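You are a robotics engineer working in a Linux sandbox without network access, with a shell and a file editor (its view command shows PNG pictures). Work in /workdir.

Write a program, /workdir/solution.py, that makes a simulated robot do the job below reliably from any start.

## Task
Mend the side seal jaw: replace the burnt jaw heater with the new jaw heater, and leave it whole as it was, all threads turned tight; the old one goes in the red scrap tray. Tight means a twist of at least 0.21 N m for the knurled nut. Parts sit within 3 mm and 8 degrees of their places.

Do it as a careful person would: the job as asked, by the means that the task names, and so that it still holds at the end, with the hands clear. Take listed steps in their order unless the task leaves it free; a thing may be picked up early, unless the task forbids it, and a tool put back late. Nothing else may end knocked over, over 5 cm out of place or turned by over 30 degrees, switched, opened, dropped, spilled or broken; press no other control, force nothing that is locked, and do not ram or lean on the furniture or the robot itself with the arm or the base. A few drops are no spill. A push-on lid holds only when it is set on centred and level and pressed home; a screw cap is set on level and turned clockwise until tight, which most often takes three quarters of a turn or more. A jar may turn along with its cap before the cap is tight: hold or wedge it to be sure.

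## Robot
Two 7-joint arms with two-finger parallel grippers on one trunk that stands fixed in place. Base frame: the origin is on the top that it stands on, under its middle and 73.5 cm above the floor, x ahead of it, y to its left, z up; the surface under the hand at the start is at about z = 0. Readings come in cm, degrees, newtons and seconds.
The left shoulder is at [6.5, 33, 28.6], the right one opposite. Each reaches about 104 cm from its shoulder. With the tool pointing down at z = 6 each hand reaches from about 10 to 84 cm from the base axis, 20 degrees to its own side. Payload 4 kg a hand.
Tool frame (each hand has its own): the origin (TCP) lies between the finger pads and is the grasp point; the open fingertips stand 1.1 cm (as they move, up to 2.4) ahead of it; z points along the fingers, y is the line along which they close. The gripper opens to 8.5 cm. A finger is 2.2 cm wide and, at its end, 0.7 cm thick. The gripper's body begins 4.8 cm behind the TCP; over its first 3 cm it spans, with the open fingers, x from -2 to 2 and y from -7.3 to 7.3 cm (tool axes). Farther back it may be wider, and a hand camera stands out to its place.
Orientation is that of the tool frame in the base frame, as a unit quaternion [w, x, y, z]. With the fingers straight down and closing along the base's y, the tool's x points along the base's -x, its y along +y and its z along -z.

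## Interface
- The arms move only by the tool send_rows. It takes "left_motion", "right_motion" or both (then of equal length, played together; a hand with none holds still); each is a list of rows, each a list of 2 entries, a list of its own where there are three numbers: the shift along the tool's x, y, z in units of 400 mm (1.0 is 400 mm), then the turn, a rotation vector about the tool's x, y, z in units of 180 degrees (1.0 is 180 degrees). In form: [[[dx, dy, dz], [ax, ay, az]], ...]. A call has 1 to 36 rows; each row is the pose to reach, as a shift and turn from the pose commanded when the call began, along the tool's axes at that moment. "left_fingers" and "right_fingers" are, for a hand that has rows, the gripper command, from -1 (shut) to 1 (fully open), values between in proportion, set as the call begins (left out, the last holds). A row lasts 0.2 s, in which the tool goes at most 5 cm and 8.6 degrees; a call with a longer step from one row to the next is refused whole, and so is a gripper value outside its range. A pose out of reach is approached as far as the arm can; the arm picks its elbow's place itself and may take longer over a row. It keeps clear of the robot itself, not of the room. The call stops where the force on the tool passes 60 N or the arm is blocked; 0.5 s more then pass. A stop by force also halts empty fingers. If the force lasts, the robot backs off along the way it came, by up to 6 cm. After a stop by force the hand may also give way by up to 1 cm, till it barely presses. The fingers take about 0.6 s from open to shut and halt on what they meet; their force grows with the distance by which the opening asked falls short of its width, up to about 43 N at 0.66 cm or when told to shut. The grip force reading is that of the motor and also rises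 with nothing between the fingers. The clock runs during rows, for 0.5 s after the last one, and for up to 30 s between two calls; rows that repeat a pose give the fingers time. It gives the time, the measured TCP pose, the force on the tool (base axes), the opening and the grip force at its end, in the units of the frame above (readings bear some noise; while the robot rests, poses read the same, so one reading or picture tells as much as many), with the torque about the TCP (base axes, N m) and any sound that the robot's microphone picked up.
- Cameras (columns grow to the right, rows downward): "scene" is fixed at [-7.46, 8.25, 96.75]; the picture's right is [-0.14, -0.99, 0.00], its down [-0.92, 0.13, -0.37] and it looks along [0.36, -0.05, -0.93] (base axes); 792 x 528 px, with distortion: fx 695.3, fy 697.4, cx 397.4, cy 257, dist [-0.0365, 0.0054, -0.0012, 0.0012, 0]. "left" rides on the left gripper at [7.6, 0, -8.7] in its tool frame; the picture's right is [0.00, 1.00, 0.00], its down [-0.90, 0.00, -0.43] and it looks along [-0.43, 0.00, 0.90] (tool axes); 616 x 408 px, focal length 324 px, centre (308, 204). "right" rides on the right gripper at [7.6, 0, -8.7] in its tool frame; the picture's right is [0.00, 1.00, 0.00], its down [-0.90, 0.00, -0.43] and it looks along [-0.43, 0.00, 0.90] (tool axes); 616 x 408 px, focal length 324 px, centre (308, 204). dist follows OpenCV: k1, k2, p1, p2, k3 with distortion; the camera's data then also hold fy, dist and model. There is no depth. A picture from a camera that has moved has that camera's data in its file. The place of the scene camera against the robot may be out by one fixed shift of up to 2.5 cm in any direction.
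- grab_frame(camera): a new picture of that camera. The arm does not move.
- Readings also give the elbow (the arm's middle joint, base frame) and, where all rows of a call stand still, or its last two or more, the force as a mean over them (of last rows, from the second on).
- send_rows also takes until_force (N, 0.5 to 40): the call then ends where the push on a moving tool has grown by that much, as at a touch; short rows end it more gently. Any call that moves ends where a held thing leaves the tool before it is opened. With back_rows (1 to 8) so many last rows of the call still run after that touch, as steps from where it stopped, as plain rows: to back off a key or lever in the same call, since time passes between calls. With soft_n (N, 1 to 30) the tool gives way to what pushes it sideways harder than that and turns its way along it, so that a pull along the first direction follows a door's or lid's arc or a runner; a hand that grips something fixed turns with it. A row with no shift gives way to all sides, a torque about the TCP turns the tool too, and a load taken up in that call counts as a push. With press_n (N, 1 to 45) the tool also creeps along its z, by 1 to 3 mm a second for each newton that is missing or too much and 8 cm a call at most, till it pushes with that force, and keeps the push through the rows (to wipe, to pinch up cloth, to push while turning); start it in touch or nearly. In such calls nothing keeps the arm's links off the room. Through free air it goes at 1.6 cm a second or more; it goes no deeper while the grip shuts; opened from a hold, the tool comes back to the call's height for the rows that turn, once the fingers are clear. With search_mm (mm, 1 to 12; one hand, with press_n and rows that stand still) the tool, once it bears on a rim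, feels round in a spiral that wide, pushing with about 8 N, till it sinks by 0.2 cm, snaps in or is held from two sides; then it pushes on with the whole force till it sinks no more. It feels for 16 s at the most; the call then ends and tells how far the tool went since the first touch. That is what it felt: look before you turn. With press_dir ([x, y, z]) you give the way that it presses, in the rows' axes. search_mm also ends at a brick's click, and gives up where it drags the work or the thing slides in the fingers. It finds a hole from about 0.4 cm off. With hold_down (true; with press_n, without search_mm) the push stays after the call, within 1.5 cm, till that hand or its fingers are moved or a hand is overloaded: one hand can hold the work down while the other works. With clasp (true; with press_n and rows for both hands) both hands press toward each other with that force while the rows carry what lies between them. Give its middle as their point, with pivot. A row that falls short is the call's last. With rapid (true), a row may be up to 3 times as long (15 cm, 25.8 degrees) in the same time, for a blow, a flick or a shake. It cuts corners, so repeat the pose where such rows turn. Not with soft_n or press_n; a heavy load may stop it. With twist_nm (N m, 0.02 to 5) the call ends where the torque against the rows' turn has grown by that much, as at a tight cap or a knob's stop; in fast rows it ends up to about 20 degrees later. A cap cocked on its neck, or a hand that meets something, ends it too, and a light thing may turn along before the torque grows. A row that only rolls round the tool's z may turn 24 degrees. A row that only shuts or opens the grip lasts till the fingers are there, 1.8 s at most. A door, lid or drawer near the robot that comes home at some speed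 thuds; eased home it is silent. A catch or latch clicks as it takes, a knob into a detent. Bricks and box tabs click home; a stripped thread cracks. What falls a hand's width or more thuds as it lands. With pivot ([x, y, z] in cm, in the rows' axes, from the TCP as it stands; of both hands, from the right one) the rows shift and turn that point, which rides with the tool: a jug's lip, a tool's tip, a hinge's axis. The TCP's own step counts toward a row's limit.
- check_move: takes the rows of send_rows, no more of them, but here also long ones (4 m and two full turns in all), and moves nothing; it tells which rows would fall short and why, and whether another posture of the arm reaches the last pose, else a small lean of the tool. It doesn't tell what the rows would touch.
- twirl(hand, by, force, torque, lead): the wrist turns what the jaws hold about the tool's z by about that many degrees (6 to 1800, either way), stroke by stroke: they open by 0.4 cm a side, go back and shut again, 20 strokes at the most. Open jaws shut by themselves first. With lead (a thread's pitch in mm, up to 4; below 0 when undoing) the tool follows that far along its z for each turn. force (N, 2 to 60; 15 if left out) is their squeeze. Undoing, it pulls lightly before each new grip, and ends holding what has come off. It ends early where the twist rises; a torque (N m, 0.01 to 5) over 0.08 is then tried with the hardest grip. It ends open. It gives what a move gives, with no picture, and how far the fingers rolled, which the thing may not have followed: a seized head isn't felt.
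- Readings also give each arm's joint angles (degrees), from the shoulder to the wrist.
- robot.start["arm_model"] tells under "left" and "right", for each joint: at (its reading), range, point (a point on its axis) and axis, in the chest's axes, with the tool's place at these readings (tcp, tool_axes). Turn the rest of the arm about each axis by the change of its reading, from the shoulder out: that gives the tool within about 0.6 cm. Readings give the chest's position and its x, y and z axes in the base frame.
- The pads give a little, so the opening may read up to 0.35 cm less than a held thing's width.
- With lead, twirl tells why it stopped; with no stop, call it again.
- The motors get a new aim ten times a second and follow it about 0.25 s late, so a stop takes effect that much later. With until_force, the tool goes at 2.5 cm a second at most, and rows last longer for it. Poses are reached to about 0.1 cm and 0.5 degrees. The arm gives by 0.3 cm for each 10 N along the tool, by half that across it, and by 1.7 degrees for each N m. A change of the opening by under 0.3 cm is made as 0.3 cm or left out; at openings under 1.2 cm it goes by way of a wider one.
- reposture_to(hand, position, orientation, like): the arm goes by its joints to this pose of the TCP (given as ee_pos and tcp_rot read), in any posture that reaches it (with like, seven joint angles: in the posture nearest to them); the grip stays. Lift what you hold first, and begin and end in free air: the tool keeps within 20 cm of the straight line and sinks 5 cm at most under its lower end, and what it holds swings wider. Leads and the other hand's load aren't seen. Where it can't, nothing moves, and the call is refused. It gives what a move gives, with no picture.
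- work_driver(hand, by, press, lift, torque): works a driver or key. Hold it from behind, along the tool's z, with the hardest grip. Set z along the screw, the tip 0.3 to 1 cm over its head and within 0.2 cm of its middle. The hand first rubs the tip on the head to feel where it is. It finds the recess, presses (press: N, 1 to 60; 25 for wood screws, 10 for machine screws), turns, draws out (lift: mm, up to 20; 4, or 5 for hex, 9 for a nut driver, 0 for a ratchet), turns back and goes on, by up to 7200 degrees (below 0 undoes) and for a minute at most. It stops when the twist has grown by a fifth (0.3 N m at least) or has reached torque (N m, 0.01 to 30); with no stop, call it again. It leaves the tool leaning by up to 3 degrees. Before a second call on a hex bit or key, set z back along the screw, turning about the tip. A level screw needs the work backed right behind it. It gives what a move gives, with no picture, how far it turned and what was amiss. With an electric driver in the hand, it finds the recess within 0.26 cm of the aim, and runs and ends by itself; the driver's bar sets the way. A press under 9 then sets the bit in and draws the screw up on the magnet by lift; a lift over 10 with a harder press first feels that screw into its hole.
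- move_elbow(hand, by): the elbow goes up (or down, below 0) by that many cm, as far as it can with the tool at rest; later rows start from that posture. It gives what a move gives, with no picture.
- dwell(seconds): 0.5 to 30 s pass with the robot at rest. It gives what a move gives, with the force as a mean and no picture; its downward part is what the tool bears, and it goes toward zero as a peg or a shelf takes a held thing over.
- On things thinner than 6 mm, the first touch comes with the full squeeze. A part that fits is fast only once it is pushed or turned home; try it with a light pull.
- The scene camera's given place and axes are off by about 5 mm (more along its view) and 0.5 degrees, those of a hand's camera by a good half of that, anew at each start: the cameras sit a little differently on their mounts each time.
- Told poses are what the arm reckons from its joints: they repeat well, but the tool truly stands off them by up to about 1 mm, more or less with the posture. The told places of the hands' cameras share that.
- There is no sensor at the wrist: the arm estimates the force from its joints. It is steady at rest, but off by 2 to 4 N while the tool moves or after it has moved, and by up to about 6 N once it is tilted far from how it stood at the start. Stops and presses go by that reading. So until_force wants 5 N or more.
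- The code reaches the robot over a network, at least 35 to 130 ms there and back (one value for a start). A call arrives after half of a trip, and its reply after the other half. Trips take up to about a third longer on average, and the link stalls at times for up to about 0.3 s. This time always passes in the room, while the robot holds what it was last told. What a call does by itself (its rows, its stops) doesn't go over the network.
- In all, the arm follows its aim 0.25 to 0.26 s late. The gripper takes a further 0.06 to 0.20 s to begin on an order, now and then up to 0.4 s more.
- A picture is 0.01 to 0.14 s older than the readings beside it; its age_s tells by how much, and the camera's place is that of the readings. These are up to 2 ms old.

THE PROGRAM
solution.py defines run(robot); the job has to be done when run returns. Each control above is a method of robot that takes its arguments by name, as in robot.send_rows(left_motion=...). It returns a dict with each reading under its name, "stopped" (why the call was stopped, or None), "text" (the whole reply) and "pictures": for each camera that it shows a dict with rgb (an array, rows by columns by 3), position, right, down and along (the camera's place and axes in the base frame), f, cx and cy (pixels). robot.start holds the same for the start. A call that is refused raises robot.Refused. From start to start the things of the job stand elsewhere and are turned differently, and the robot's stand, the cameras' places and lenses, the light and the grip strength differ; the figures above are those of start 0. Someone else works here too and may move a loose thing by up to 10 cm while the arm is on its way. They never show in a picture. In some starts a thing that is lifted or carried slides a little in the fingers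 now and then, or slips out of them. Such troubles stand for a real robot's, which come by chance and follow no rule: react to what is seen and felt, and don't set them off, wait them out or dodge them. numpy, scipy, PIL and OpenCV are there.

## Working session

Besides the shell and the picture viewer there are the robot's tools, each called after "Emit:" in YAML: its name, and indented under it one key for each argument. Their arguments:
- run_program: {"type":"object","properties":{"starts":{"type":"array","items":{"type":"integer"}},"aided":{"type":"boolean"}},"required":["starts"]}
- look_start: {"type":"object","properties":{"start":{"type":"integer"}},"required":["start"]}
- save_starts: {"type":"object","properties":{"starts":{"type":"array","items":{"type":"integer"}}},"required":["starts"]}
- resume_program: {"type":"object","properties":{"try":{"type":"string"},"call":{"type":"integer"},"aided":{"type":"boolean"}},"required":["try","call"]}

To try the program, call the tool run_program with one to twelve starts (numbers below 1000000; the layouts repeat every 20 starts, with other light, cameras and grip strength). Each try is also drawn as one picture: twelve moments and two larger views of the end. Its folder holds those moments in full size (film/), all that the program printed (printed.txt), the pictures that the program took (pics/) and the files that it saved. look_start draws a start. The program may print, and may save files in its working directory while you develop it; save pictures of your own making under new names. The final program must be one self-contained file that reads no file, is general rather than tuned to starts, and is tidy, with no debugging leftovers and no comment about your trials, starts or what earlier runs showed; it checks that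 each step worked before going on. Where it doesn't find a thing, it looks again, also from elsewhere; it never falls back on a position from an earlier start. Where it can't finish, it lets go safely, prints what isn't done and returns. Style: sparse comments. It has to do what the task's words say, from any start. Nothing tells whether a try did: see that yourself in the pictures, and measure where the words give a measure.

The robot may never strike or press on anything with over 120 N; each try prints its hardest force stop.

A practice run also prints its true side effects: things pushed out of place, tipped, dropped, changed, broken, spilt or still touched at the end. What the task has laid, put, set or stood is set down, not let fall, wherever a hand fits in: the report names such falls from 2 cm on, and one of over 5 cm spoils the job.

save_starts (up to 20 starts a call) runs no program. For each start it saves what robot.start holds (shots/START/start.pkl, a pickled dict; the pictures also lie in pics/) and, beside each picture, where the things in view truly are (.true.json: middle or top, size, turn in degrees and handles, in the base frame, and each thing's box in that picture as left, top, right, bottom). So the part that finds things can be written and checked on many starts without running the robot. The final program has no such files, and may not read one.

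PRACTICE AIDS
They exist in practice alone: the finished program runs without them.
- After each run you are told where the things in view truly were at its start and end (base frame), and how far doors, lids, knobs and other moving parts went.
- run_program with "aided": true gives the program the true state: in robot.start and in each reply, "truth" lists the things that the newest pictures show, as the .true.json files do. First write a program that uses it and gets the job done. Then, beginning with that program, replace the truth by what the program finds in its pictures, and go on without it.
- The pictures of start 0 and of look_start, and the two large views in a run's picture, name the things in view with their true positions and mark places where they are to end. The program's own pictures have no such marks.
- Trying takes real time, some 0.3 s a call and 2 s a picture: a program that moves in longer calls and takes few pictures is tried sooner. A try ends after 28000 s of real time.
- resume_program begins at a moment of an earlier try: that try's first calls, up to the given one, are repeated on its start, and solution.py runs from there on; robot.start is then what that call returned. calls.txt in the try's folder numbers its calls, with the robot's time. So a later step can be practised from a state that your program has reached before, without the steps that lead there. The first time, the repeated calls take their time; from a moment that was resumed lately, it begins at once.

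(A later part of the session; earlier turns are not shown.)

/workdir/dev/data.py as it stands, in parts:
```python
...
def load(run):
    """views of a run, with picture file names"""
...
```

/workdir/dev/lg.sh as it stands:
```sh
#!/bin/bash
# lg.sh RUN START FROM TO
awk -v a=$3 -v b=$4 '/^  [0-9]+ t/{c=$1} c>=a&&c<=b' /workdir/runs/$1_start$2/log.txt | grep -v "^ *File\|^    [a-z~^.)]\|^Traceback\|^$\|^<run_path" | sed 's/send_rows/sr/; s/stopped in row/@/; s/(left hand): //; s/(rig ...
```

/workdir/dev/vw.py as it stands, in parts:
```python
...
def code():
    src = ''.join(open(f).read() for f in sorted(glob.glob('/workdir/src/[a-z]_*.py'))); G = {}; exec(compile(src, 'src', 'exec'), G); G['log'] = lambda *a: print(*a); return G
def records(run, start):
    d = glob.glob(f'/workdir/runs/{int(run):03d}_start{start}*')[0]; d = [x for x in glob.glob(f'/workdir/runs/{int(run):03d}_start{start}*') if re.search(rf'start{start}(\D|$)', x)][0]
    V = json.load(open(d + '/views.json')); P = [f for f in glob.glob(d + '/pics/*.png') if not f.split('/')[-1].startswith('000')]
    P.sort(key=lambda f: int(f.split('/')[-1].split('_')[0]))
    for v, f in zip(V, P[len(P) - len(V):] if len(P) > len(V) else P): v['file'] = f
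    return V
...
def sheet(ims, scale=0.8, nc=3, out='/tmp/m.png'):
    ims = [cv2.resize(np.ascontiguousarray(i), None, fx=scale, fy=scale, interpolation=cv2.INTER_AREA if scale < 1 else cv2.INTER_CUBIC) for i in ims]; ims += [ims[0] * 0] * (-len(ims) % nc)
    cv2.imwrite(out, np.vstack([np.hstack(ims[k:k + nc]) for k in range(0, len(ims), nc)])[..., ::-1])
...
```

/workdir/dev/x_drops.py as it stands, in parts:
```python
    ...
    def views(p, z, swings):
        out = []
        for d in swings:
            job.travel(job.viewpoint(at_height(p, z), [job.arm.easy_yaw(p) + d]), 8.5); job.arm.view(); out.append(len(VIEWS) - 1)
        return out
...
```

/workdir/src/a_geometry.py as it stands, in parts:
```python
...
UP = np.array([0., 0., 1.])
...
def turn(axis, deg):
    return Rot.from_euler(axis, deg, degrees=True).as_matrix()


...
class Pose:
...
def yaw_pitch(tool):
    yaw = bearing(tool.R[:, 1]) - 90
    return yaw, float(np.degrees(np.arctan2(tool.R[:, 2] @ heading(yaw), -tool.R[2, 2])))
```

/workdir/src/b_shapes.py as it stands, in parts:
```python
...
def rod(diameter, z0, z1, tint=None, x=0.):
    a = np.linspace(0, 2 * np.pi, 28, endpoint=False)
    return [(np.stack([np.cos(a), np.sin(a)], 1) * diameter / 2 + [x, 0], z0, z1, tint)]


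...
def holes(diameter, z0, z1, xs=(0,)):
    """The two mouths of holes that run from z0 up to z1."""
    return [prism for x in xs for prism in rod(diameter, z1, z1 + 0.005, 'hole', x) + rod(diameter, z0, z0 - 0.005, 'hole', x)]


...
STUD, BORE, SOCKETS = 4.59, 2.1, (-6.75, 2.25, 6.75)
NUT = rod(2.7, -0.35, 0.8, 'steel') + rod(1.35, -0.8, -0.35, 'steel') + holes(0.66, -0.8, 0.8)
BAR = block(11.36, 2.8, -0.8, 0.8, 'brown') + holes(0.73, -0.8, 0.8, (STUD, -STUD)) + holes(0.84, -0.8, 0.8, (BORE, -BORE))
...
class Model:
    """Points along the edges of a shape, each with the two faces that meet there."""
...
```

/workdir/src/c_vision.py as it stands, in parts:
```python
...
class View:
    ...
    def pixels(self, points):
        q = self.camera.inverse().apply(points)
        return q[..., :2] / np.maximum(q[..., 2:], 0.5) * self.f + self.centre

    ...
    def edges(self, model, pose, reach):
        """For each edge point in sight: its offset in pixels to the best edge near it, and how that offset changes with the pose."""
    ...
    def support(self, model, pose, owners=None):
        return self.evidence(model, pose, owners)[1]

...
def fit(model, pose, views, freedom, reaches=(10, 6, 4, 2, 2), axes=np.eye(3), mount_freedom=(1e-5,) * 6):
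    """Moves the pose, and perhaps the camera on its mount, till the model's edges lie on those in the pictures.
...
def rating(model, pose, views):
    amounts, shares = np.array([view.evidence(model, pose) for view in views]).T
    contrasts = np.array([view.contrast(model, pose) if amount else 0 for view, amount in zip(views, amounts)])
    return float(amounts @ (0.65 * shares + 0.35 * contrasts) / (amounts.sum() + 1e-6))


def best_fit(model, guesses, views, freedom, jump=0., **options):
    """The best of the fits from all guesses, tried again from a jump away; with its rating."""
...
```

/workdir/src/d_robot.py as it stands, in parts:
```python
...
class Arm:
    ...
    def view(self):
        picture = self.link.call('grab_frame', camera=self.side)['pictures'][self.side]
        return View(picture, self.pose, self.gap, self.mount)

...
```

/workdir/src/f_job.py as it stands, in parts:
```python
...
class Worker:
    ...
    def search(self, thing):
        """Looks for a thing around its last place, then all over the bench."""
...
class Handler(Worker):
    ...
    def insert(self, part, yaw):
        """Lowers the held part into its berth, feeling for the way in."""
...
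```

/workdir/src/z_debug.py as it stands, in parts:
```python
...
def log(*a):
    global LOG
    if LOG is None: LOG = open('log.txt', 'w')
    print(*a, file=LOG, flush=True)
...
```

```bash
cd /workdir && dev/lg.sh 019 18 268 300; cat dev/vw.py; python3 dev/vw.py 019 0 11,12,13,56,57,58,59,62,65 0.8 3
```

```text
  268 t551.1 sr l n15 [45.28, 60.49, 18.2] yp[-45.0, 0.0] g8.53 F[0.2, -0.2, 1.0] J[-15, 32, 31, 92, -18, 62, -84]   
  269 t551.1 grab_frame l n [45.28, 60.49, 18.2] yp[-45.0, 0.0] g8.53 F[0.2, -0.2, 1.0] J[-15, 32, 31, 92, -18, 62, -84]   view 61
examine heat guard [45.17, 60.39, 6.2] u [0.56, 0.83, 0.01] score 0.75 sup 0.72 err [0.07, -0.01, -0.0] tilt 90 dyaw -4.0
leaning heat guard [45.16, 60.37, 6.22] u [0.56, 0.83, -0.0] score 0.77 sup 0.76 err [0.06, -0.03, 0.02] tilt 90 dyaw -70.0
seen 138 True heat guard [45.17, 60.39, 6.2] u [0.56, 0.83, 0.01] score 0.75  err [0.07, -0.01, -0.0] tilt 90 dyaw -4.0
  270 t556.8 sr l n12 [45.59, 61.11, 16.03] yp[-124.0, 35.0] g6.44 F[1.2, 1.1, 2.1] J[-39, 57, 6, 51, -13, 106, -12]   
  271 t558.5 sr l n5 [45.62, 61.07, 7.28] yp[-124.0, 35.0] g6.44 F[0.5, 0.5, 3.2] J[-38, 64, 6, 54, -13, 97, -11]   
  272 t560.5 sr l n7 [45.63, 61.15, 3.88] yp[-124.0, 35.0] g6.44 F[0.5, -0.5, 3.7] J[-38, 66, 6, 54, -13, 94, -10] until_force   
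  273 t560.5 grab_frame l n [45.63, 61.15, 3.88] yp[-124.0, 35.0] g6.44 F[0.5, -0.5, 3.7] J[-38, 66, 6, 54, -13, 94, -10]   view 62
shows heat guard 0.92 heat guard [45.11, 60.25, 6.2] u [0.57, 0.82, 0.01] score 0.77 sup 0.92 err [0.01, -0.15, -0.0] tilt 90 dyaw -4.0
  274 t561.5 sr l n1 [45.61, 60.93, 3.92] yp[-124.0, 35.0] g6.44 F[2.0, 1.0, 1.7] J[-38, 66, 6, 55, -13, 93, -10]   
  275 t563.1 sr l n1 [45.63, 60.96, 3.95] yp[-124.0, 35.0] g4.2 F[1.9, 0.8, 1.2] J[-38, 66, 6, 55, -13, 94, -10]   
  276 t564.6 sr l n4 [45.64, 60.96, 7.67] yp[-124.0, 35.0] g4.2 F[0.9, -0.9, -1.0] J[-38, 63, 6, 55, -13, 97, -10]   
  277 t568.7 sr l n17 [47.23, 68.72, 12.8] yp[-34.0, -54.0] g4.2 F[-0.7, -1.9, 0.3] J[1, 74, 59, 56, -6, 89, -108]   
  278 t570.1 sr l n4 [47.4, 68.69, 5.43] yp[-35.0, -55.0] g4.2 F[0.7, -0.5, 1.9] J[1, 81, 57, 55, -8, 85, -112]   
  279 t570.9 sr l n1 [47.12, 68.74, 5.13] yp[-34.0, -54.0] g4.2 F[0.5, 0.4, 0.5] J[0, 81, 57, 55, -8, 85, -112]   
  280 t570.9 grab_frame l n [47.12, 68.74, 5.13] yp[-34.0, -54.0] g4.2 F[0.5, 0.4, 0.5] J[0, 81, 57, 55, -8, 85, -112]   view 63
hold heat guard [49.04, 67.45, 4.25] u [-0.0, 0.0, 1.0] score 0.92 sup 0.94 err [0.04, -0.05, 0.05] tilt 1 dyaw -0.1
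  281 t575.0 sr l n19 [47.28, 68.76, 2.34] yp[-34.0, -54.0] g4.2 F[-1.6, -0.9, 2.7] J[0, 83, 56, 54, -10, 84, -113] until_force @ 17 touch
  282 t576.2 sr l n1 [47.22, 68.74, 2.31] yp[-34.0, -54.0] g6.03 F[-0.2, 0.2, 2.2] J[0, 84, 56, 53, -9, 85, -113]   
  283 t577.4 sr l n3 [47.25, 68.68, 9.55] yp[-34.0, -54.0] g6.03 F[-0.5, -0.3, 0.5] J[1, 77, 58, 55, -6, 88, -109]   
  284 t579.8 sr l n9 [49.09, 67.46, 13.39] yp[-41.0, -0.0] g8.53 F[0.6, 0.1, -0.4] J[-18, 45, 38, 80, -29, 65, -78]   
  285 t579.8 grab_frame l n [49.09, 67.46, 13.39] yp[-41.0, -0.0] g8.53 F[0.6, 0.1, -0.4] J[-18, 45, 38, 80, -29, 65, -78]   view 64
  286 t583.5 sr l n15 [49.18, 67.48, 13.44] yp[-142.0, 0.0] g8.53 F[0.2, -0.7, 0.2] J[-32, 42, 13, 78, -10, 61, 8]   
  287 t583.5 grab_frame l n [49.18, 67.48, 13.44] yp[-142.0, 0.0] g8.53 F[0.2, -0.7, 0.2] J[-32, 42, 13, 78, -10, 61, 8]   view 65
  288 t587.1 sr l n15 [49.15, 67.34, 13.4] yp[-241.0, 0.0] g8.53 F[1.4, -0.1, -0.3] J[-46, 42, -13, 78, 10, 60, 92]   
  289 t587.1 grab_frame l n [49.15, 67.34, 13.4] yp[-241.0, 0.0] g8.53 F[1.4, -0.1, -0.3] J[-46, 42, -13, 78, 10, 60, 92]   view 66
examine heat guard [49.24, 67.4, 1.4] u [0.0, 0.0, 1.0] score 0.85 sup 0.83 err [0.04, -0.0, -0.0] tilt 0 dyaw -0.6
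leaning heat guard [49.24, 67.39, 1.39] u [0.0, 0.0, 1.0] score 0.86 sup 0.84 err [0.04, -0.01, -0.01] tilt 0 dyaw -0.6
seen 136 True heat guard [49.24, 67.4, 1.4] u [0.0, 0.0, 1.0] score 0.85  err [0.04, -0.0, -0.0] tilt 0 dyaw -0.6
  290 t591.5 sr l n5 [49.19, 67.4, 6.63] yp[-215.0, -0.0] g6.44 F[1.6, -0.1, 0.8] J[-42, 47, -6, 81, 5, 52, 70]   
  291 t593.5 sr l n7 [49.28, 67.4, 3.15] yp[-215.0, -0.0] g6.44 F[-0.3, 0.5, 1.5] J[-42, 50, -5, 83, 6, 47, 69] until_force   
  292 t593.5 grab_frame l n [49.28, 67.4, 3.15] yp[-215.0, -0.0] g6.44 F[-0.3, 0.5, 1.5] J[-42, 50, -5, 83, 6, 47, 69]   view 67
shows heat guard 0.87 heat guard [49.23, 67.4, 1.4] u [-0.0, 0.0, 1.0] score 0.86 sup 0.87 err [0.03, 0.0, -0.0] tilt 0 dyaw -0.5
  293 t595.4 sr l n1 [49.28, 67.4, 3.19] yp[-215.0, -0.0] g4.2 F[-0.4, 0.2, 2.2] J[-42, 50, -5, 83, 6, 47, 69]   
  294 t596.6 sr l n3 [49.33, 67.44, 6.69] yp[-215.0, -0.0] g4.2 F[0.0, 0.0, -2.6] J[-42, 47, -6, 82, 5, 51, 69]   
  295 t602.1 sr l n21 [30.52, 29.87, 19.56] yp[-227.0, -0.0] g4.2 F[1.2, 0.2, -1.1] J[-13, 2, -20, 128, 0, 50, 40]   
  296 t603.1 sr l n2 [30.45, 29.79, 17.06] yp[-228.0, -0.0] g4.2 F[0.0, -0.4, 0.6] J[-12, 5, -20, 132, 2, 44, 38]   
  297 t603.1 grab_frame l n [30.45, 29.79, 17.06] yp[-228.0, -0.0] g4.2 F[0.0, -0.4, 0.6] J[-12, 5, -20, 132, 2, 44, 38]   view 68
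hold heat guard [30.4, 29.81, 15.23] u [0.0, 0.0, 1.0] score 0.77 sup 0.91 err [0.0, 0.01, -0.07] tilt 0 dyaw -0.5
sight jaw [30.56, 29.9, 0.0] u [-0.0, -0.0, 1.0] score 0.74 sup 0.88 err [-0.04, -0.1, 0.0] tilt 0 dyaw -0.5
  298 t604.2 sr l n1 [30.64, 29.94, 16.15] yp[-227.0, -0.0] g4.2 F[0.0, -0.8, 0.4] J[-12, 6, -20, 133, 3, 42, 37]   
  299 t608.2 sr l n18 [30.71, 29.93, 13.34] yp[-228.0, -0.0] g4.2 F[0.2, -0.6, 3.1] J[-10, 10, -19, 135, 6, 35, 33] until_force @ 17 touch
  300 t608.2 grab_frame l n [30.71, 29.93, 13.34] yp[-228.0, -0.0] g4.2 F[0.2, -0.6, 3.1] J[-10, 10, -19, 135, 6, 35, 33]   view 69
hold heat guard [30.64, 29.93, 11.5] u [-0.0, -0.0, 1.0] score 0.62 sup 0.80 err [-0.06, -0.07, -0.1] tilt 0 dyaw -0.5
insert False True 0.00 heat guard [30.69, 29.97, 11.5] u [-0.0, -0.0, 1.0] score 0.00  err [-0.01, -0.03, -0.1] tilt 0 dyaw -0.5
"""vw.py run start view,view,... [scale] [ncols] -> /tmp/m.png ; also a library"""
import sys, json, glob, re, runpy
import numpy as np, cv2
def code():
    src = ''.join(open(f).read() for f in sorted(glob.glob('/workdir/src/[a-z]_*.py'))); G = {}; exec(compile(src, 'src', 'exec'), G); G['log'] = lambda *a: print(*a); return G
def records(run, start):
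    d = glob.glob(f'/workdir/runs/{int(run):03d}_start{start}*')[0]; d = [x for x in glob.glob(f'/workdir/runs/{int(run):03d}_start{start}*') if re.search(rf'start{start}(\D|$)', x)][0]
    V = json.load(open(d + '/views.json')); P = [f for f in glob.glob(d + '/pics/*.png') if not f.split('/')[-1].startswith('000')]
    P.sort(key=lambda f: int(f.split('/')[-1].split('_')[0]))
    for v, f in zip(V, P[len(P) - len(V):] if len(P) > len(V) else P): v['file'] = f
    return V
def view(G, r):
    pic = dict(r, rgb=cv2.imread(r['file'])[..., ::-1]); v = G['View'](pic, G['Pose'](r['p'], r['R']), r['gap'], G['Pose'](*r['mount'])); v.raw = pic['rgb'].copy(); v.tool = G['Pose'](r['p'], r['R']); return v
def draw(v, model, pose, col=(255, 0, 255)):
    e = v.edges(model, pose, 1.5)
    if e:
        for (x, y), o in zip(e['uv'], e['offset']): cv2.circle(v.raw, (int(round(x)), int(round(y))), 1, (0, 255, 0) if abs(o) < 1.2 else col, -1)
def sheet(ims, scale=0.8, nc=3, out='/tmp/m.png'):
    ims = [cv2.resize(np.ascontiguousarray(i), None, fx=scale, fy=scale, interpolation=cv2.INTER_AREA if scale < 1 else cv2.INTER_CUBIC) for i in ims]; ims += [ims[0] * 0] * (-len(ims) % nc)
    cv2.imwrite(out, np.vstack([np.hstack(ims[k:k + nc]) for k in range(0, len(ims), nc)])[..., ::-1])
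if __name__ == '__main__':
    R = records(*sys.argv[1:3]); ks = [int(k) for k in sys.argv[3].split(',')]
    sheet([cv2.putText(cv2.imread(R[k]['file'])[..., ::-1].copy(), str(k), (5, 25), 0, 0.9, (255, 255, 0), 2) for k in ks], float(sys.argv[4]) if len(sys.argv) > 4 else 0.8, int(sys.argv[5]) if len(sys.argv) > 5 else min(3, len(ks)))
```

View /tmp/m.png

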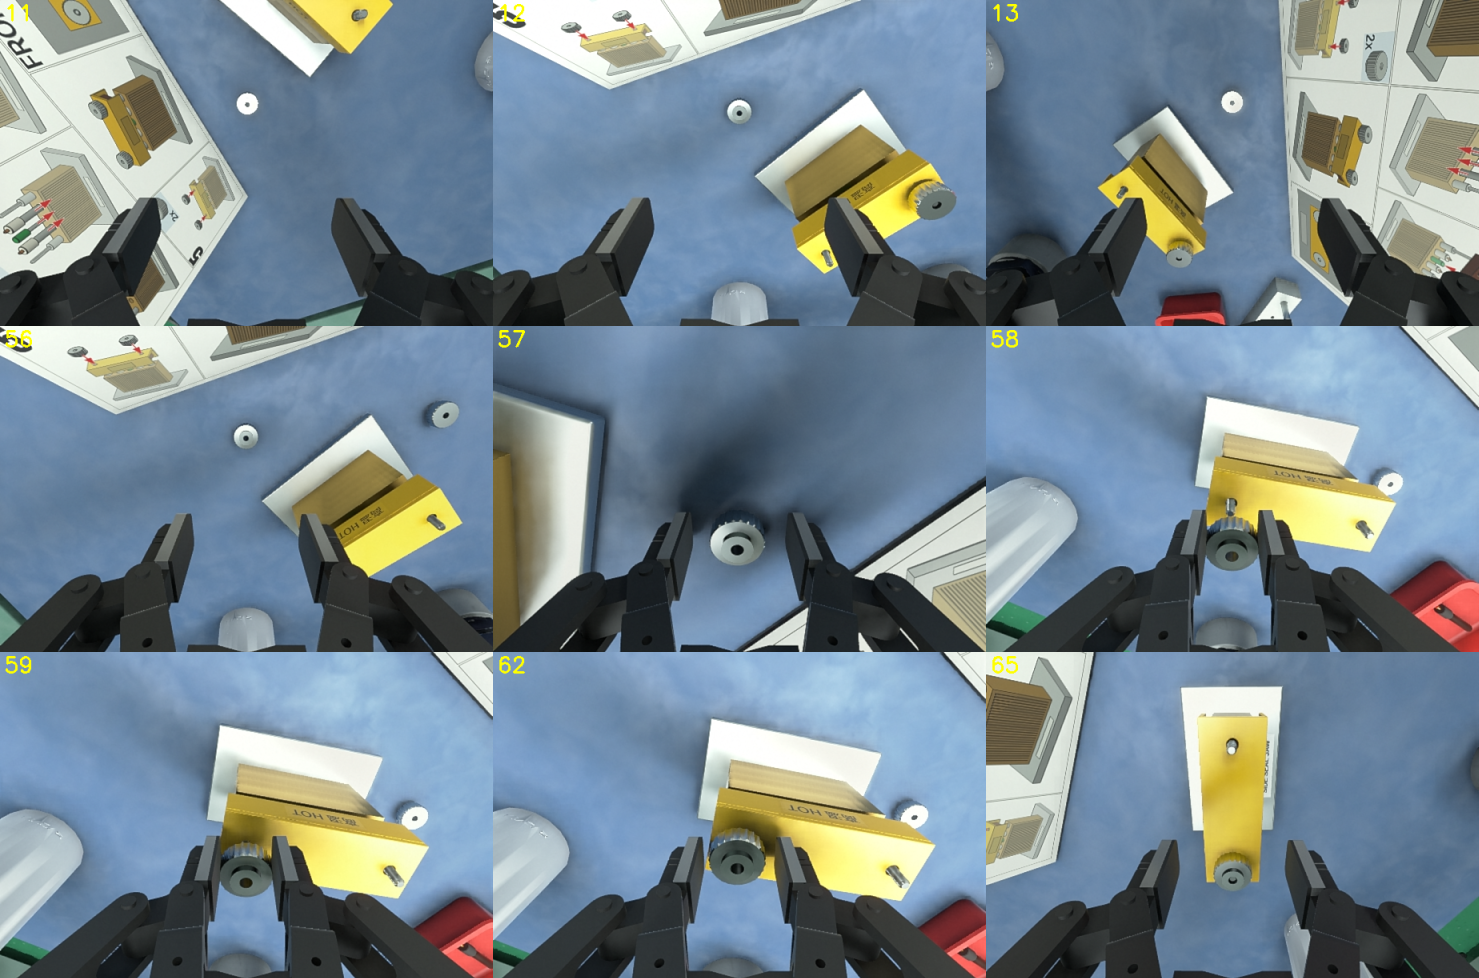

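```bash
cd /workdir && grep -c reposture runs/019_start*/log.txt | tr '\n' ' '; echo; grep -h "^height " runs/01[69]_start*/log.txt | awk '{print $2}' | sort -n | tr '\n' ' '; echo; python3 - <<'E'
import json
V=json.load(open('/workdir/runs/019_start18/views.json'))
print([t for t in V[0]['truth'] if t['name']=='leaflet']); print([t for t in V[60]['truth']][:2])
E
cat > dev/t29.py <<'E'
"""nut up or down, in close views"""
import sys, glob, re; sys.path.insert(0,'/workdir/dev'); import vw, numpy as np
G=vw.code(); globals().update({k:v for k,v in G.items() if not k.startswith('__')})
model=Model(NUT); out=[]
for d in sorted(glob.glob('/workdir/runs/01[69]_start*')):
    run,start=re.findall(r'(\d+)_start(\d+)',d)[0]; R=vw.records(run,start); L=open(d+'/log.txt').read().splitlines()
    for l,n in zip(L,L[1:]):
        m=re.search(r'view (\d+)$',l); k=re.match(r'(hold|shows (?:first|second) nut [\d.]+) (first|second) nut (\[.*?\]) u (\[.*?\])',n)
        if not(m and k): continue
        r=R[int(m[1])]; p=np.array(eval(k[3])); u=np.array(eval(k[4])); v=vw.view(G,r)
        T=[t for t in r['truth'] or [] if t['name']=='knurled nut' and np.linalg.norm(np.array(t['centre'])-p)<1]
        pose=Pose(p,Rot.align_vectors([u],[UP])[0].as_matrix() if u[2]>-0.99 else turn('x',180)); flip=pose*Pose(R=turn('x',180))
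        if k[1]=='hold':
            s=[best_fit(model,[Pose(q.p+z*v.tool.R[:,2],q.R) for z in (0,-0.4,0.4)],[v],(0.1,0.05,0.5,0.01,0.01,0.01),axes=v.tool.R)[1] for q in (pose,flip)]
        else: s=[best_fit(model,[q],[v],(0.3,0.3,0.001,0.01,0.01,1.5),0.5)[1] for q in (pose,flip)]
        out.append((k[1][:4],round(s[0]-s[1],2),round(s[0],2),run,start,m[1],round(u[2],1),T[0]['tilt'] if T else None,round(yaw_pitch(v.tool)[1])))
for kind in ('show','hold'):
    o=sorted(x for x in out if x[0]==kind); print(kind,len(o),np.percentile([x[1] for x in o],[5,25,50,75]))
    for x in o[:22]: print('  ',*x)
E
python3 dev/t29.py
```

```text
runs/019_start0/log.txt:2 runs/019_start10/log.txt:2 runs/019_start11/log.txt:2 runs/019_start12/log.txt:2 runs/019_start13/log.txt:2 runs/019_start14/log.txt:4 runs/019_start15/log.txt:2 runs/019_start16/log.txt:2 runs/019_start17/log.txt:2 runs/019_start18/log.txt:3 runs/019_start3/log.txt:2 runs/019_start6/log.txt:3 
-0.34 -0.16 -0.13 -0.12 -0.12 -0.11 -0.10 -0.10 -0.09 -0.09 -0.08 -0.08 -0.08 -0.07 -0.07 -0.07 -0.07 -0.07 -0.07 -0.06 -0.06 -0.06 -0.06 -0.06 -0.05 -0.05 -0.04 -0.04 -0.04 -0.04 -0.04 -0.04 -0.03 -0.03 -0.03 -0.03 -0.03 -0.03 -0.03 -0.02 -0.02 -0.02 -0.02 -0.02 -0.01 -0.01 -0.01 -0.01 -0.01 -0.00 -0.00 0.00 0.01 0.01 0.01 0.01 0.02 0.02 0.02 0.02 0.02 0.02 0.02 0.02 0.03 0.03 0.03 0.03 0.03 0.03 0.03 0.03 0.04 0.04 0.04 0.04 0.04 0.04 0.04 0.04 0.05 0.06 0.06 0.06 0.08 0.10 0.10 0.14 0.16 0.17 0.35 
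[{'name': 'leaflet', 'centre': [59.8, 24.9, 13.3], 'size': [42.0, 19.3, 26.5], 'yaw': -84.0, 'tilt': 0, 'foot_top_z': [0.0, 26.5]}]
[{'name': 'side seal jaw', 'centre': [30.6, 30.0, 7.2], 'size': [16.0, 10.0, 14.4], 'yaw': -47.0, 'tilt': 0, 'foot_top_z': [0.0, 14.4]}, {'name': 'jaw heater', 'centre': [29.2, 31.5, 7.2], 'size': [1.6, 1.6, 8.6], 'yaw': -100.0, 'tilt': 0, 'foot_top_z': [2.9, 11.5]}]
show 58 [-0.006   0.15    0.23    0.2875]
   show -0.13 0.55 019 15 83 -1.0 None -55
   show -0.04 0.41 019 17 67 0.0 90 0
   show -0.04 0.58 016 1 70 -1.0 180 -55
   show 0.0 0.01 016 7 62 1.0 None 0
   show 0.01 0.01 016 1 57 1.0 None 0
   show 0.01 0.01 019 13 82 1.0 None 0
   show 0.01 0.57 019 0 57 1.0 None 0
   show 0.02 0.42 019 15 64 -1.0 None 0
   show 0.03 0.4 019 13 65 -1.0 180 0
   show 0.1 0.55 019 15 69 -1.0 None 35
   show 0.11 0.36 019 14 82 0.0 90 35
   show 0.11 0.53 019 13 71 -1.0 None 35
   show 0.12 0.38 019 3 63 1.0 0 25
   show 0.13 0.55 016 1 80 1.0 0 0
   show 0.15 0.35 019 15 75 0.0 90 35
   show 0.15 0.44 019 14 77 -0.0 90 0
   show 0.15 0.48 019 17 77 1.0 0 0
   show 0.17 0.31 019 15 91 -0.0 90 35
   show 0.18 0.62 019 6 72 1.0 0 0
   show 0.19 0.62 019 11 72 1.0 0 0
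   show 0.2 0.37 016 1 75 -0.0 90 35
   show 0.21 0.32 019 13 76 0.0 90 35
hold 134 [0.09 0.22 0.26 0.28]
   hold -0.1 0.5 019 15 65 -1.0 180 0
   hold -0.09 0.49 019 13 66 -1.0 180 0
   hold -0.02 0.43 019 17 68 0.0 90 0
   hold 0.0 0.29 016 1 71 -0.0 90 35
   hold 0.06 0.54 019 13 72 -0.0 90 -55
   hold 0.07 0.52 019 15 70 -0.0 90 -55
   hold 0.09 0.58 019 0 59 1.0 180 0
   hold 0.09 0.59 019 0 58 1.0 180 0
   hold 0.1 0.6 019 0 60 1.0 180 1
   hold 0.12 0.59 019 15 71 0.0 90 -55
   hold 0.13 0.43 019 6 8 1.0 1 0
   hold 0.17 0.51 019 18 85 1.0 0 3
   hold 0.18 0.57 019 14 8 1.0 0 -1
   hold 0.19 0.54 019 16 69 1.0 0 0
   hold 0.19 0.59 019 16 63 1.0 0 0
   hold 0.2 0.47 016 8 69 1.0 0 1
   hold 0.2 0.49 016 1 82 1.0 0 0
   hold 0.2 0.53 019 18 77 1.0 0 0
   hold 0.2 0.7 019 16 12 1.0 1 0
   hold 0.21 0.48 016 7 57 1.0 0 0
   hold 0.21 0.53 016 6 12 1.0 1 0
   hold 0.21 0.56 016 7 70 1.0 0 1
```

```bash
cd /workdir && cat > dev/t30.py <<'E'
import sys, glob, re; sys.path.insert(0,'/workdir/dev'); import vw, numpy as np, cv2
G=vw.code(); globals().update({k:v for k,v in G.items() if not k.startswith('__')})
model=Model(NUT); ims=[]; raw=[]
for run,start,k,p in ((19,0,57,None),(19,0,58,None),(19,0,62,None),(19,15,65,None),(19,13,66,None),(19,13,65,None),(16,1,70,None)):
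    r=vw.records(run,start)[k]; v=vw.view(G,r); T=[t for t in r['truth'] if t['name']=='knurled nut' and np.linalg.norm(np.array(t['centre'])-v.tool.p)<4]
    p=np.array(T[0]['centre']) if T else np.array([37.98,23.46,0.8]); pose=fit(model,Pose(p,turn('x',180)),[v],(0.2,0.2,0.1,0.01,0.01,0.01)); c=np.round(v.pixels(p)).astype(int)
    crop=lambda:v.raw[c[1]-55:c[1]+55,c[0]-55:c[0]+55].copy(); raw.append(crop()); print(np.round(pose.p-p,2),round(rating(model,pose,[v]),2),v.support(model,pose,[0]),v.support(model,pose,[1]),v.support(model,pose,[2,3]))
    big=cv2.resize(raw[-1],None,fx=2,fy=2,interpolation=cv2.INTER_CUBIC); e=v.edges(model,pose,1.5); raw[-1]=big.copy()
    for (x,y),o in zip(e['uv'],e['offset']): cv2.circle(big,(int((x-c[0]+55.5)*2),int((y-c[1]+55.5)*2)),1,(0,255,0) if abs(o)<1.2 else (255,0,255),-1)
    ims.append(big)
vw.sheet(raw+ims,1,7)
E
python3 dev/t30.py
```

```text
[ 0.13 -0.19  0.14] 0.56 0.7657282023555577 0.01904660765613013 0.8000030996689174
[-0.06  0.06  0.05] 0.49 0.7831058514065914 0.0 0.7954267913118164
[-0.05  0.05  0.09] 0.47 0.732386691728547 0.07649155480908297 0.8040231954906725
[-0.04 -0.    0.05] 0.49 0.8332154738880235 0.0 0.8009316578357059
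[-0.02  0.03  0.  ] 0.49 0.8484848484848485 0.03805477803484912 0.8107797369532989
[0.02 0.11 0.14] 0.42 0.6150805656464087 0.019011793416985882 0.8121356462432453
[-0.01 -0.05  0.02] 0.58 0.724285183037566 0.06558930329847817 0.8206388072564552
```

View /tmp/m.png

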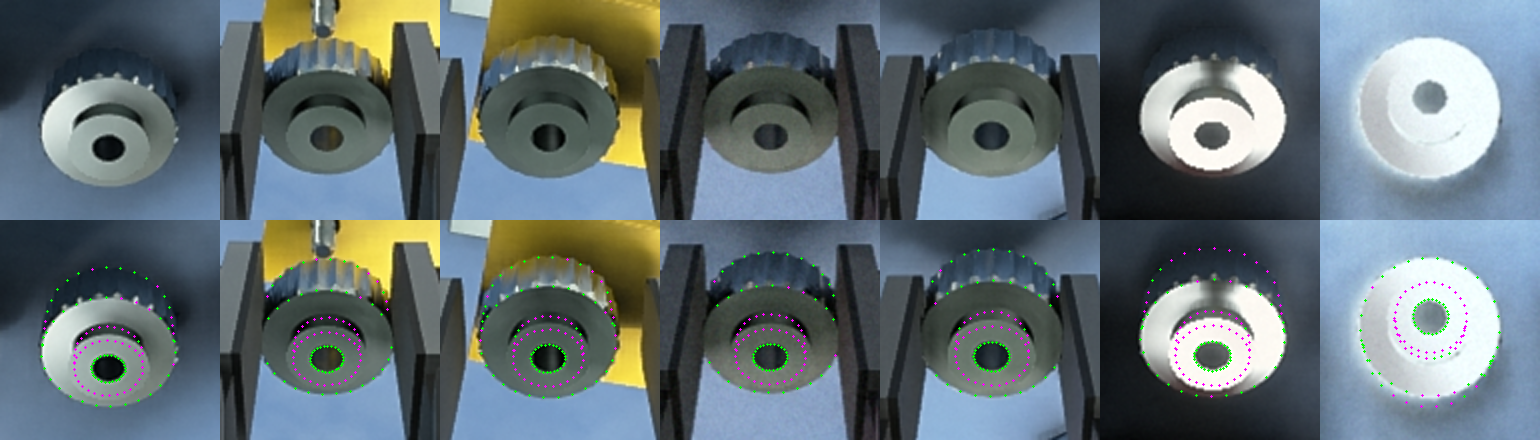

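```bash
cd /workdir && cat > dev/t31.py <<'E'
import sys, glob, re; sys.path.insert(0,'/workdir/dev'); import vw, numpy as np, cv2
G=vw.code(); globals().update({k:v for k,v in G.items() if not k.startswith('__')})
D=[]
for run,start,k in ((19,0,58),(19,0,62),(19,15,65),(19,13,66),(19,13,65),(16,1,70)):
    r=vw.records(run,start)[k]; v=vw.view(G,r); T=[t for t in r['truth'] if t['name']=='knurled nut' and np.linalg.norm(np.array(t['centre'])-v.tool.p)<4]
    D.append((v,Pose(T[0]['centre'],turn('x',180))))
for body in (-0.35,-0.3,-0.25,-0.2):
  for base in (-0.35,-0.4,-0.45,-0.5):
    row=[]
    for dia in (1.45,1.5,1.55,1.6,1.65):
        model=Model(rod(2.7,body,0.8,'steel')+rod(dia,-0.8,base,'steel')+holes(0.66,-0.8,0.8))
        row.append(np.mean([rating(model,fit(model,p,[v],(0.2,0.2,0.1,0.01,0.01,0.01)),[v]) for v,p in D]))
    print(body,base,np.round(row,2))
E
python3 dev/t31.py
```

```text
-0.35 -0.35 [0.51 0.56 0.62 0.64 0.63]
-0.35 -0.4 [0.5  0.53 0.61 0.64 0.63]
-0.35 -0.45 [0.51 0.52 0.59 0.63 0.63]
-0.35 -0.5 [0.52 0.53 0.57 0.6  0.62]
-0.3 -0.35 [0.5  0.54 0.59 0.61 0.6 ]
-0.3 -0.4 [0.51 0.51 0.58 0.59 0.6 ]
-0.3 -0.45 [0.52 0.51 0.56 0.58 0.6 ]
-0.3 -0.5 [0.53 0.52 0.54 0.57 0.59]
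-0.25 -0.35 [0.45 0.47 0.5  0.54 0.54]
-0.25 -0.4 [0.47 0.47 0.51 0.53 0.58]
-0.25 -0.45 [0.47 0.46 0.49 0.52 0.53]
-0.25 -0.5 [0.48 0.48 0.46 0.51 0.54]
-0.2 -0.35 [0.4  0.43 0.47 0.49 0.49]
-0.2 -0.4 [0.45 0.43 0.46 0.5  0.49]
-0.2 -0.45 [0.47 0.44 0.45 0.49 0.49]
-0.2 -0.5 [0.44 0.45 0.46 0.47 0.48]
```

```bash
cd /workdir && sed -i 's/for body in (.*/for body in (-0.35,-0.39,-0.43):/; s/for base in (.*/for base in (-0.39,-0.43,-0.47):/; s/for dia in (.*/for dia in (1.56,1.6,1.63,1.66,1.7):/' dev/t31.py && python3 dev/t31.py; sed -i "s/NUT = rod(2.7, -0.35, 0.8, 'steel') + rod(1.35, -0.8, -0.35, 'steel')/NUT = rod(2.7, -0.37, 0.8, 'steel') + rod(1.62, -0.8, -0.37, 'steel')/" src/b_shapes.py && python3 dev/t29.py
```

```text
-0.35 -0.39 [0.63 0.64 0.64 0.62 0.59]
-0.35 -0.43 [0.62 0.64 0.63 0.63 0.6 ]
-0.35 -0.47 [0.6  0.62 0.63 0.62 0.6 ]
-0.39 -0.39 [0.64 0.64 0.64 0.63 0.59]
-0.39 -0.43 [0.63 0.64 0.64 0.63 0.62]
-0.39 -0.47 [0.62 0.63 0.64 0.63 0.61]
-0.43 -0.39 [0.61 0.63 0.63 0.62 0.57]
-0.43 -0.43 [0.62 0.63 0.64 0.63 0.6 ]
-0.43 -0.47 [0.61 0.63 0.63 0.63 0.6 ]
show 58 [0.0085 0.2    0.27   0.3475]
   show -0.18 0.56 019 0 57 1.0 None 0
   show -0.07 0.6 019 15 83 -1.0 None -55
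   show 0.0 0.01 016 7 62 1.0 None 0
   show 0.01 0.01 016 1 57 1.0 None 0
   show 0.01 0.01 019 13 82 1.0 None 0
   show 0.05 0.68 016 1 70 -1.0 180 -55
   show 0.1 0.52 019 17 67 0.0 90 0
   show 0.11 0.43 019 14 77 -0.0 90 0
   show 0.14 0.63 019 13 71 -1.0 None 35
   show 0.15 0.36 019 14 82 0.0 90 35
   show 0.15 0.53 016 1 80 1.0 0 0
   show 0.18 0.36 019 15 75 0.0 90 35
   show 0.19 0.31 019 15 91 -0.0 90 35
   show 0.19 0.41 019 3 63 1.0 0 25
   show 0.2 0.41 016 1 75 -0.0 90 35
   show 0.2 0.49 019 17 77 1.0 0 0
   show 0.2 0.58 019 13 65 -1.0 180 0
   show 0.2 0.62 019 6 72 1.0 0 0
   show 0.21 0.33 019 17 72 -0.0 90 35
   show 0.21 0.62 019 15 64 -1.0 None 0
   show 0.22 0.62 019 11 72 1.0 0 0
   show 0.22 0.65 019 15 69 -1.0 None 35
hold 134 [0.1565 0.27   0.29   0.31  ]
   hold -0.1 0.6 019 0 58 1.0 180 0
   hold -0.09 0.56 019 0 59 1.0 180 0
   hold -0.09 0.59 019 0 60 1.0 180 1
   hold 0.04 0.62 019 15 65 -1.0 180 0
   hold 0.09 0.68 019 13 66 -1.0 180 0
   hold 0.15 0.46 016 1 71 -0.0 90 35
   hold 0.15 0.61 019 13 72 -0.0 90 -55
   hold 0.16 0.62 019 15 70 -0.0 90 -55
   hold 0.16 0.66 019 15 71 0.0 90 -55
   hold 0.19 0.57 016 7 70 1.0 0 1
   hold 0.2 0.47 019 16 8 1.0 0 0
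   hold 0.2 0.61 019 16 63 1.0 0 0
   hold 0.21 0.53 019 18 85 1.0 0 3
   hold 0.23 0.46 016 5 70 1.0 0 0
   hold 0.23 0.5 016 1 82 1.0 0 0
   hold 0.23 0.58 019 13 89 1.0 0 0
   hold 0.23 0.62 019 14 12 1.0 0 0
   hold 0.23 0.71 019 17 68 0.0 90 0
   hold 0.24 0.46 019 10 62 1.0 0 2
   hold 0.24 0.48 016 2 55 1.0 0 0
   hold 0.24 0.55 019 16 69 1.0 0 0
   hold 0.24 0.61 019 16 70 1.0 0 0
```

```bash
cd /workdir && grep -B3 "^height 0.35\|^height 0.1[467]\|^height -0.16" runs/01[69]_start*/log.txt | grep -v " sr\|send_rows" | cut -c1-230; grep -B1 -A1 reposture runs/019_start{14,18,6}/log.txt | grep -v "^--" | awk -F'log.txt' '{print $2}' | grep -v "survey\|STEP" | cut -c1-150 | tail -32
```

```text
runs/016_start9/log.txt-  218 t456.1 grab_frame r n [22.74, 16.14, 20.07] yp[-137.0, 0.0] g5.56 F[0.7, -1.1, -1.2] J[74, 33, 4, 80, -3, 66, -26]   view 45
runs/016_start9/log.txt-sight jaw [22.78, 16.15, -0.0] u [-0.0, 0.0, 1.0] score 0.87 sup 0.88 err [-0.02, -0.05, 0.0] tilt 0 dyaw -0.4
runs/016_start9/log.txt-heights [(0.73, np.float64(7.31)), (0.73, np.float64(7.34)), (0.21, np.float64(9.0))] jaw [22.78, 16.15, -0.0] u [-0.0, 0.0, 1.0] score 0.00  err [-0.02, -0.05, 0.0] tilt 0 dyaw -0.4
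runs/016_start9/log.txt:height 0.14 jaw [22.78, 16.15, -0.0] u [-0.0, 0.0, 1.0] score 0.00  err [-0.02, -0.05, 0.0] tilt 0 dyaw -0.4
--
runs/019_start12/log.txt-  411 t932.9 grab_frame l n [39.82, 5.82, 19.99] yp[73.0, 0.0] g5.55 F[0.8, 2.0, 1.0] J[43, 23, 6, 98, -2, 59, 70]   view 73
runs/019_start12/log.txt-sight jaw [42.2, 3.88, -0.0] u [0.0, -0.0, 1.0] score 0.74 sup 0.73 err [-0.0, -0.12, 0.0] tilt 0 dyaw -0.2
runs/019_start12/log.txt-heights [(0.84, np.float64(13.53)), (0.86, np.float64(13.54)), (0.42, np.float64(14.42))] jaw [42.2, 3.88, -0.0] u [0.0, -0.0, 1.0] score 0.00  err [-0.0, -0.12, 0.0] tilt 0 dyaw -0.2
runs/019_start12/log.txt:height -0.16 jaw [42.2, 3.88, -0.0] u [0.0, -0.0, 1.0] score 0.00  err [-0.0, -0.12, 0.0] tilt 0 dyaw -0.2
--
runs/019_start15/log.txt-  216 t472.5 grab_frame l n [33.32, 0.28, 19.99] yp[-168.0, -0.0] g5.52 F[0.2, 1.2, -1.4] J[44, 23, -8, 100, 4, 58, -66]   view 45
runs/019_start15/log.txt-sight jaw [33.35, 0.27, -0.0] u [0.0, 0.0, 1.0] score 0.84 sup 0.87 
runs/019_start15/log.txt-heights [(0.74, np.float64(7.36)), (0.74, np.float64(7.39)), (0.3, np.float64(8.97))] jaw [33.35, 0.27, -0.0] u [0.0, 0.0, 1.0] score 0.00  
runs/019_start15/log.txt:height 0.16 jaw [33.35, 0.27, -0.0] u [0.0, 0.0, 1.0] score 0.00  
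--
runs/019_start3/log.txt-  190 t429.0 grab_frame l n [31.35, 31.57, 20.0] yp[-125.0, 0.0] g5.55 F[-2.5, -0.2, -0.7] J[12, 1, 9, 128, 0, 51, -57]   view 37
runs/019_start3/log.txt-sight jaw [31.35, 31.53, 0.0] u [-0.0, 0.0, 1.0] score 0.86 sup 0.83 err [-0.05, 0.03, 0.0] tilt 0 dyaw -0.2
runs/019_start3/log.txt-heights [(0.72, np.float64(7.33)), (0.72, np.float64(7.37)), (0.21, np.float64(8.1))] jaw [31.35, 31.53, 0.0] u [-0.0, 0.0, 1.0] score 0.00  err [-0.05, 0.03, 0.0] tilt 0 dyaw -0.2
runs/019_start3/log.txt:height 0.17 jaw [31.35, 31.53, 0.0] u [-0.0, 0.0, 1.0] score 0.00  err [-0.05, 0.03, 0.0] tilt 0 dyaw -0.2
--
runs/019_start6/log.txt-  438 t949.5 grab_frame l n [13.33, 3.58, 29.58] yp[-250.0, 0.0] g5.57 F[0.1, 0.3, 0.4] J[114, 0, 38, 109, 0, 72, -6]   view 78
runs/019_start6/log.txt-sight jaw [13.43, 3.53, -0.0] u [-0.0, -0.0, 1.0] score 0.78 sup 0.73 err [0.03, 0.03, 0.0] tilt 0 dyaw -0.4
runs/019_start6/log.txt-heights [(0.62, np.float64(13.79)), (0.64, np.float64(13.91)), (0.64, np.float64(14.05))] jaw [13.43, 3.53, -0.0] u [-0.0, -0.0, 1.0] score 0.00  err [0.03, 0.03, 0.0] tilt 0 dyaw -0.4
runs/019_start6/log.txt:height 0.35 jaw [13.43, 3.53, -0.0] u [-0.0, -0.0, 1.0] score 0.00  err [0.03, 0.03, 0.0] tilt 0 dyaw -0.4
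-  1 t0.8 send_rows l n [41.81, 60.33, 30.64] yp[0.0, -0.0] g8.53 F[0.0, -0.1, 0.3] J[-26, 20, 17, 82, -6, 78, -137]   
:  2 t9.3 reposture_to l n [41.81, 60.33, 30.64] yp[0.0, -0.0] g8.53 F[0.0, -0.2, 0.1] J[-26, 20, 17, 82, -6, 78, -137]   
-  3 t9.3 grab_frame l n [41.81, 60.33, 30.64] yp[0.0, -0.0] g8.53 F[0.0, -0.2, 0.1] J[-26, 20, 17, 82, -6, 78, -137]   view 0
-  4 t13.7 send_rows l n3 [41.8, 60.36, 37.02] yp[0.0, 0.0] g8.53 F[1.1, 0.4, -0.5] J[-26, 19, 18, 72, -6, 90, -137]   
:  5 t20.4 reposture_to l n [42.02, 19.97, 37.99] yp[-180.0, 0.0] g8.53 F[1.1, 1.4, 1.5] J[17, 10, -4, 82, 1, 88, -20]   
-  6 t20.4 grab_frame l n [42.02, 19.97, 37.99] yp[-180.0, 0.0] g8.53 F[1.1, 1.4, 1.5] J[17, 10, -4, 82, 1, 88, -20]   view 1
-  108 t280.9 send_rows l n24 [29.01, 16.11, 37.99] yp[-257.0, -0.0] g4.56 F[-0.7, -0.1, 0.4] J[134, -28, 63, 98, 25, 95, 4]   
:  109 t286.0 reposture_to l n [28.98, 16.13, 39.98] yp[-217.0, -0.0] g4.56 F[1.7, 0.2, 0.6] J[40, -4, 3, 94, 0, 91, 0]   
-  110 t288.5 send_rows l n9 [28.93, 16.03, 13.17] yp[-216.0, 0.0] g5.56 F[1.0, 0.5, 0.9] J[37, 14, 1, 130, -1, 36, 1]   
-  184 t428.0 send_rows l n18 [30.9, 32.52, 38.02] yp[-111.0, 0.0] g2.65 F[0.7, 0.7, 0.4] J[70, -19, 49, 102, 14, 90, -93]   
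:  185 t433.5 reposture_to l n [30.86, 32.49, 40.03] yp[-181.0, -0.0] g2.65 F[0.2, 0.6, 1.4] J[2, -9, 1, 98, 0, 91, 0]   
-  186 t436.5 send_rows l n12 [30.06, 30.48, 19.97] yp[-111.0, -0.0] g5.56 F[0.6, 1.0, 0.3] J[-3, 0, -9, 129, 0, 51, -76]   
-  1 t1.2 send_rows l n [44.06, 47.07, 38.28] yp[-0.0, 0.0] g8.53 F[0.0, 0.1, 0.1] J[6, 13, 35, 79, -8, 90, -151]   
:  2 t9.5 reposture_to l n [44.05, 47.06, 38.28] yp[-0.0, 0.0] g8.53 F[0.1, 0.1, 0.1] J[6, 13, 35, 79, -8, 90, -151]   
-  3 t9.5 grab_frame l n [44.05, 47.06, 38.28] yp[-0.0, 0.0] g8.53 F[0.1, 0.1, 0.1] J[6, 13, 35, 79, -8, 90, -151]   view 0
-  4 t13.7 send_rows l n1 [44.06, 47.06, 38.28] yp[-0.0, 0.0] g8.53 F[0.0, 0.1, 0.1] J[6, 13, 35, 79, -8, 90, -151]   
:  5 t21.1 reposture_to l n [42.02, 20.01, 38.02] yp[-180.0, -0.0] g8.53 F[1.8, 1.2, 0.6] J[18, 10, -2, 83, 0, 88, -20]   
-  6 t21.1 grab_frame l n [42.02, 20.01, 38.02] yp[-180.0, -0.0] g8.53 F[1.8, 1.2, 0.6] J[18, 10, -2, 83, 0, 88, -20]   view 1
-  173 t378.2 send_rows l n17 [33.02, 0.25, 38.06] yp[-231.0, -0.0] g8.53 F[0.8, 0.0, -1.4] J[-99, -20, -129, 74, -16, 92, 18]   
:  174 t385.5 reposture_to l n [33.08, 0.25, 39.98] yp[-231.0, 0.0] g8.53 F[0.5, 0.2, 1.2] J[50, 15, -1, 71, 0, 93, 0]   
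-  175 t389.1 send_rows l n15 [32.98, 0.13, 13.2] yp[30.0, 0.0] g8.53 F[0.8, 0.7, 0.6] J[37, 30, -19, 105, 12, 48, 88]   
-  1 t0.8 send_rows l n [35.1, 13.51, 38.92] yp[0.0, -0.0] g8.51 F[0.0, 0.0, -0.1] J[10, 6, -27, 86, 3, 89, 143]   
:  2 t9.7 reposture_to l n [35.1, 13.51, 38.92] yp[0.0, 0.0] g8.51 F[0.1, -0.1, 0.0] J[10, 6, -27, 86, 3, 89, 143]   
-  3 t9.7 grab_frame l n [35.1, 13.51, 38.92] yp[0.0, 0.0] g8.51 F[0.1, -0.1, 0.0] J[10, 6, -27, 86, 3, 89, 143]   view 0
-  4 t13.2 send_rows l n1 [35.1, 13.51, 38.92] yp[-0.0, -0.0] g8.51 F[0.0, 0.0, -0.1] J[10, 6, -27, 86, 3, 89, 143]   
:  5 t22.2 reposture_to l n [41.99, 20.01, 38.0] yp[-180.0, 0.0] g8.51 F[1.5, -0.8, -0.1] J[19, 9, -1, 83, 0, 88, -20]   
-  6 t22.2 grab_frame l n [41.99, 20.01, 38.0] yp[-180.0, 0.0] g8.51 F[1.5, -0.8, -0.1] J[19, 9, -1, 83, 0, 88, -20]   view 1
-  312 t640.3 send_rows l n6 [13.52, 3.52, 38.07] yp[-251.0, 0.0] g5.5 F[-0.5, 0.7, 0.7] J[160, 20, 114, 96, -19, 93, 25]   
:  313 t646.0 reposture_to l n [13.55, 3.49, 40.04] yp[-256.0, 0.0] g5.5 F[2.2, 1.6, -0.2] J[77, -1, 1, 91, 0, 91, 0]   
-  314 t649.8 send_rows l n16 [21.46, 9.82, 13.1] yp[-191.0, 0.0] g5.5 F[0.4, 0.9, 0.4] J[66, 13, 12, 131, -5, 36, -39]   
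```

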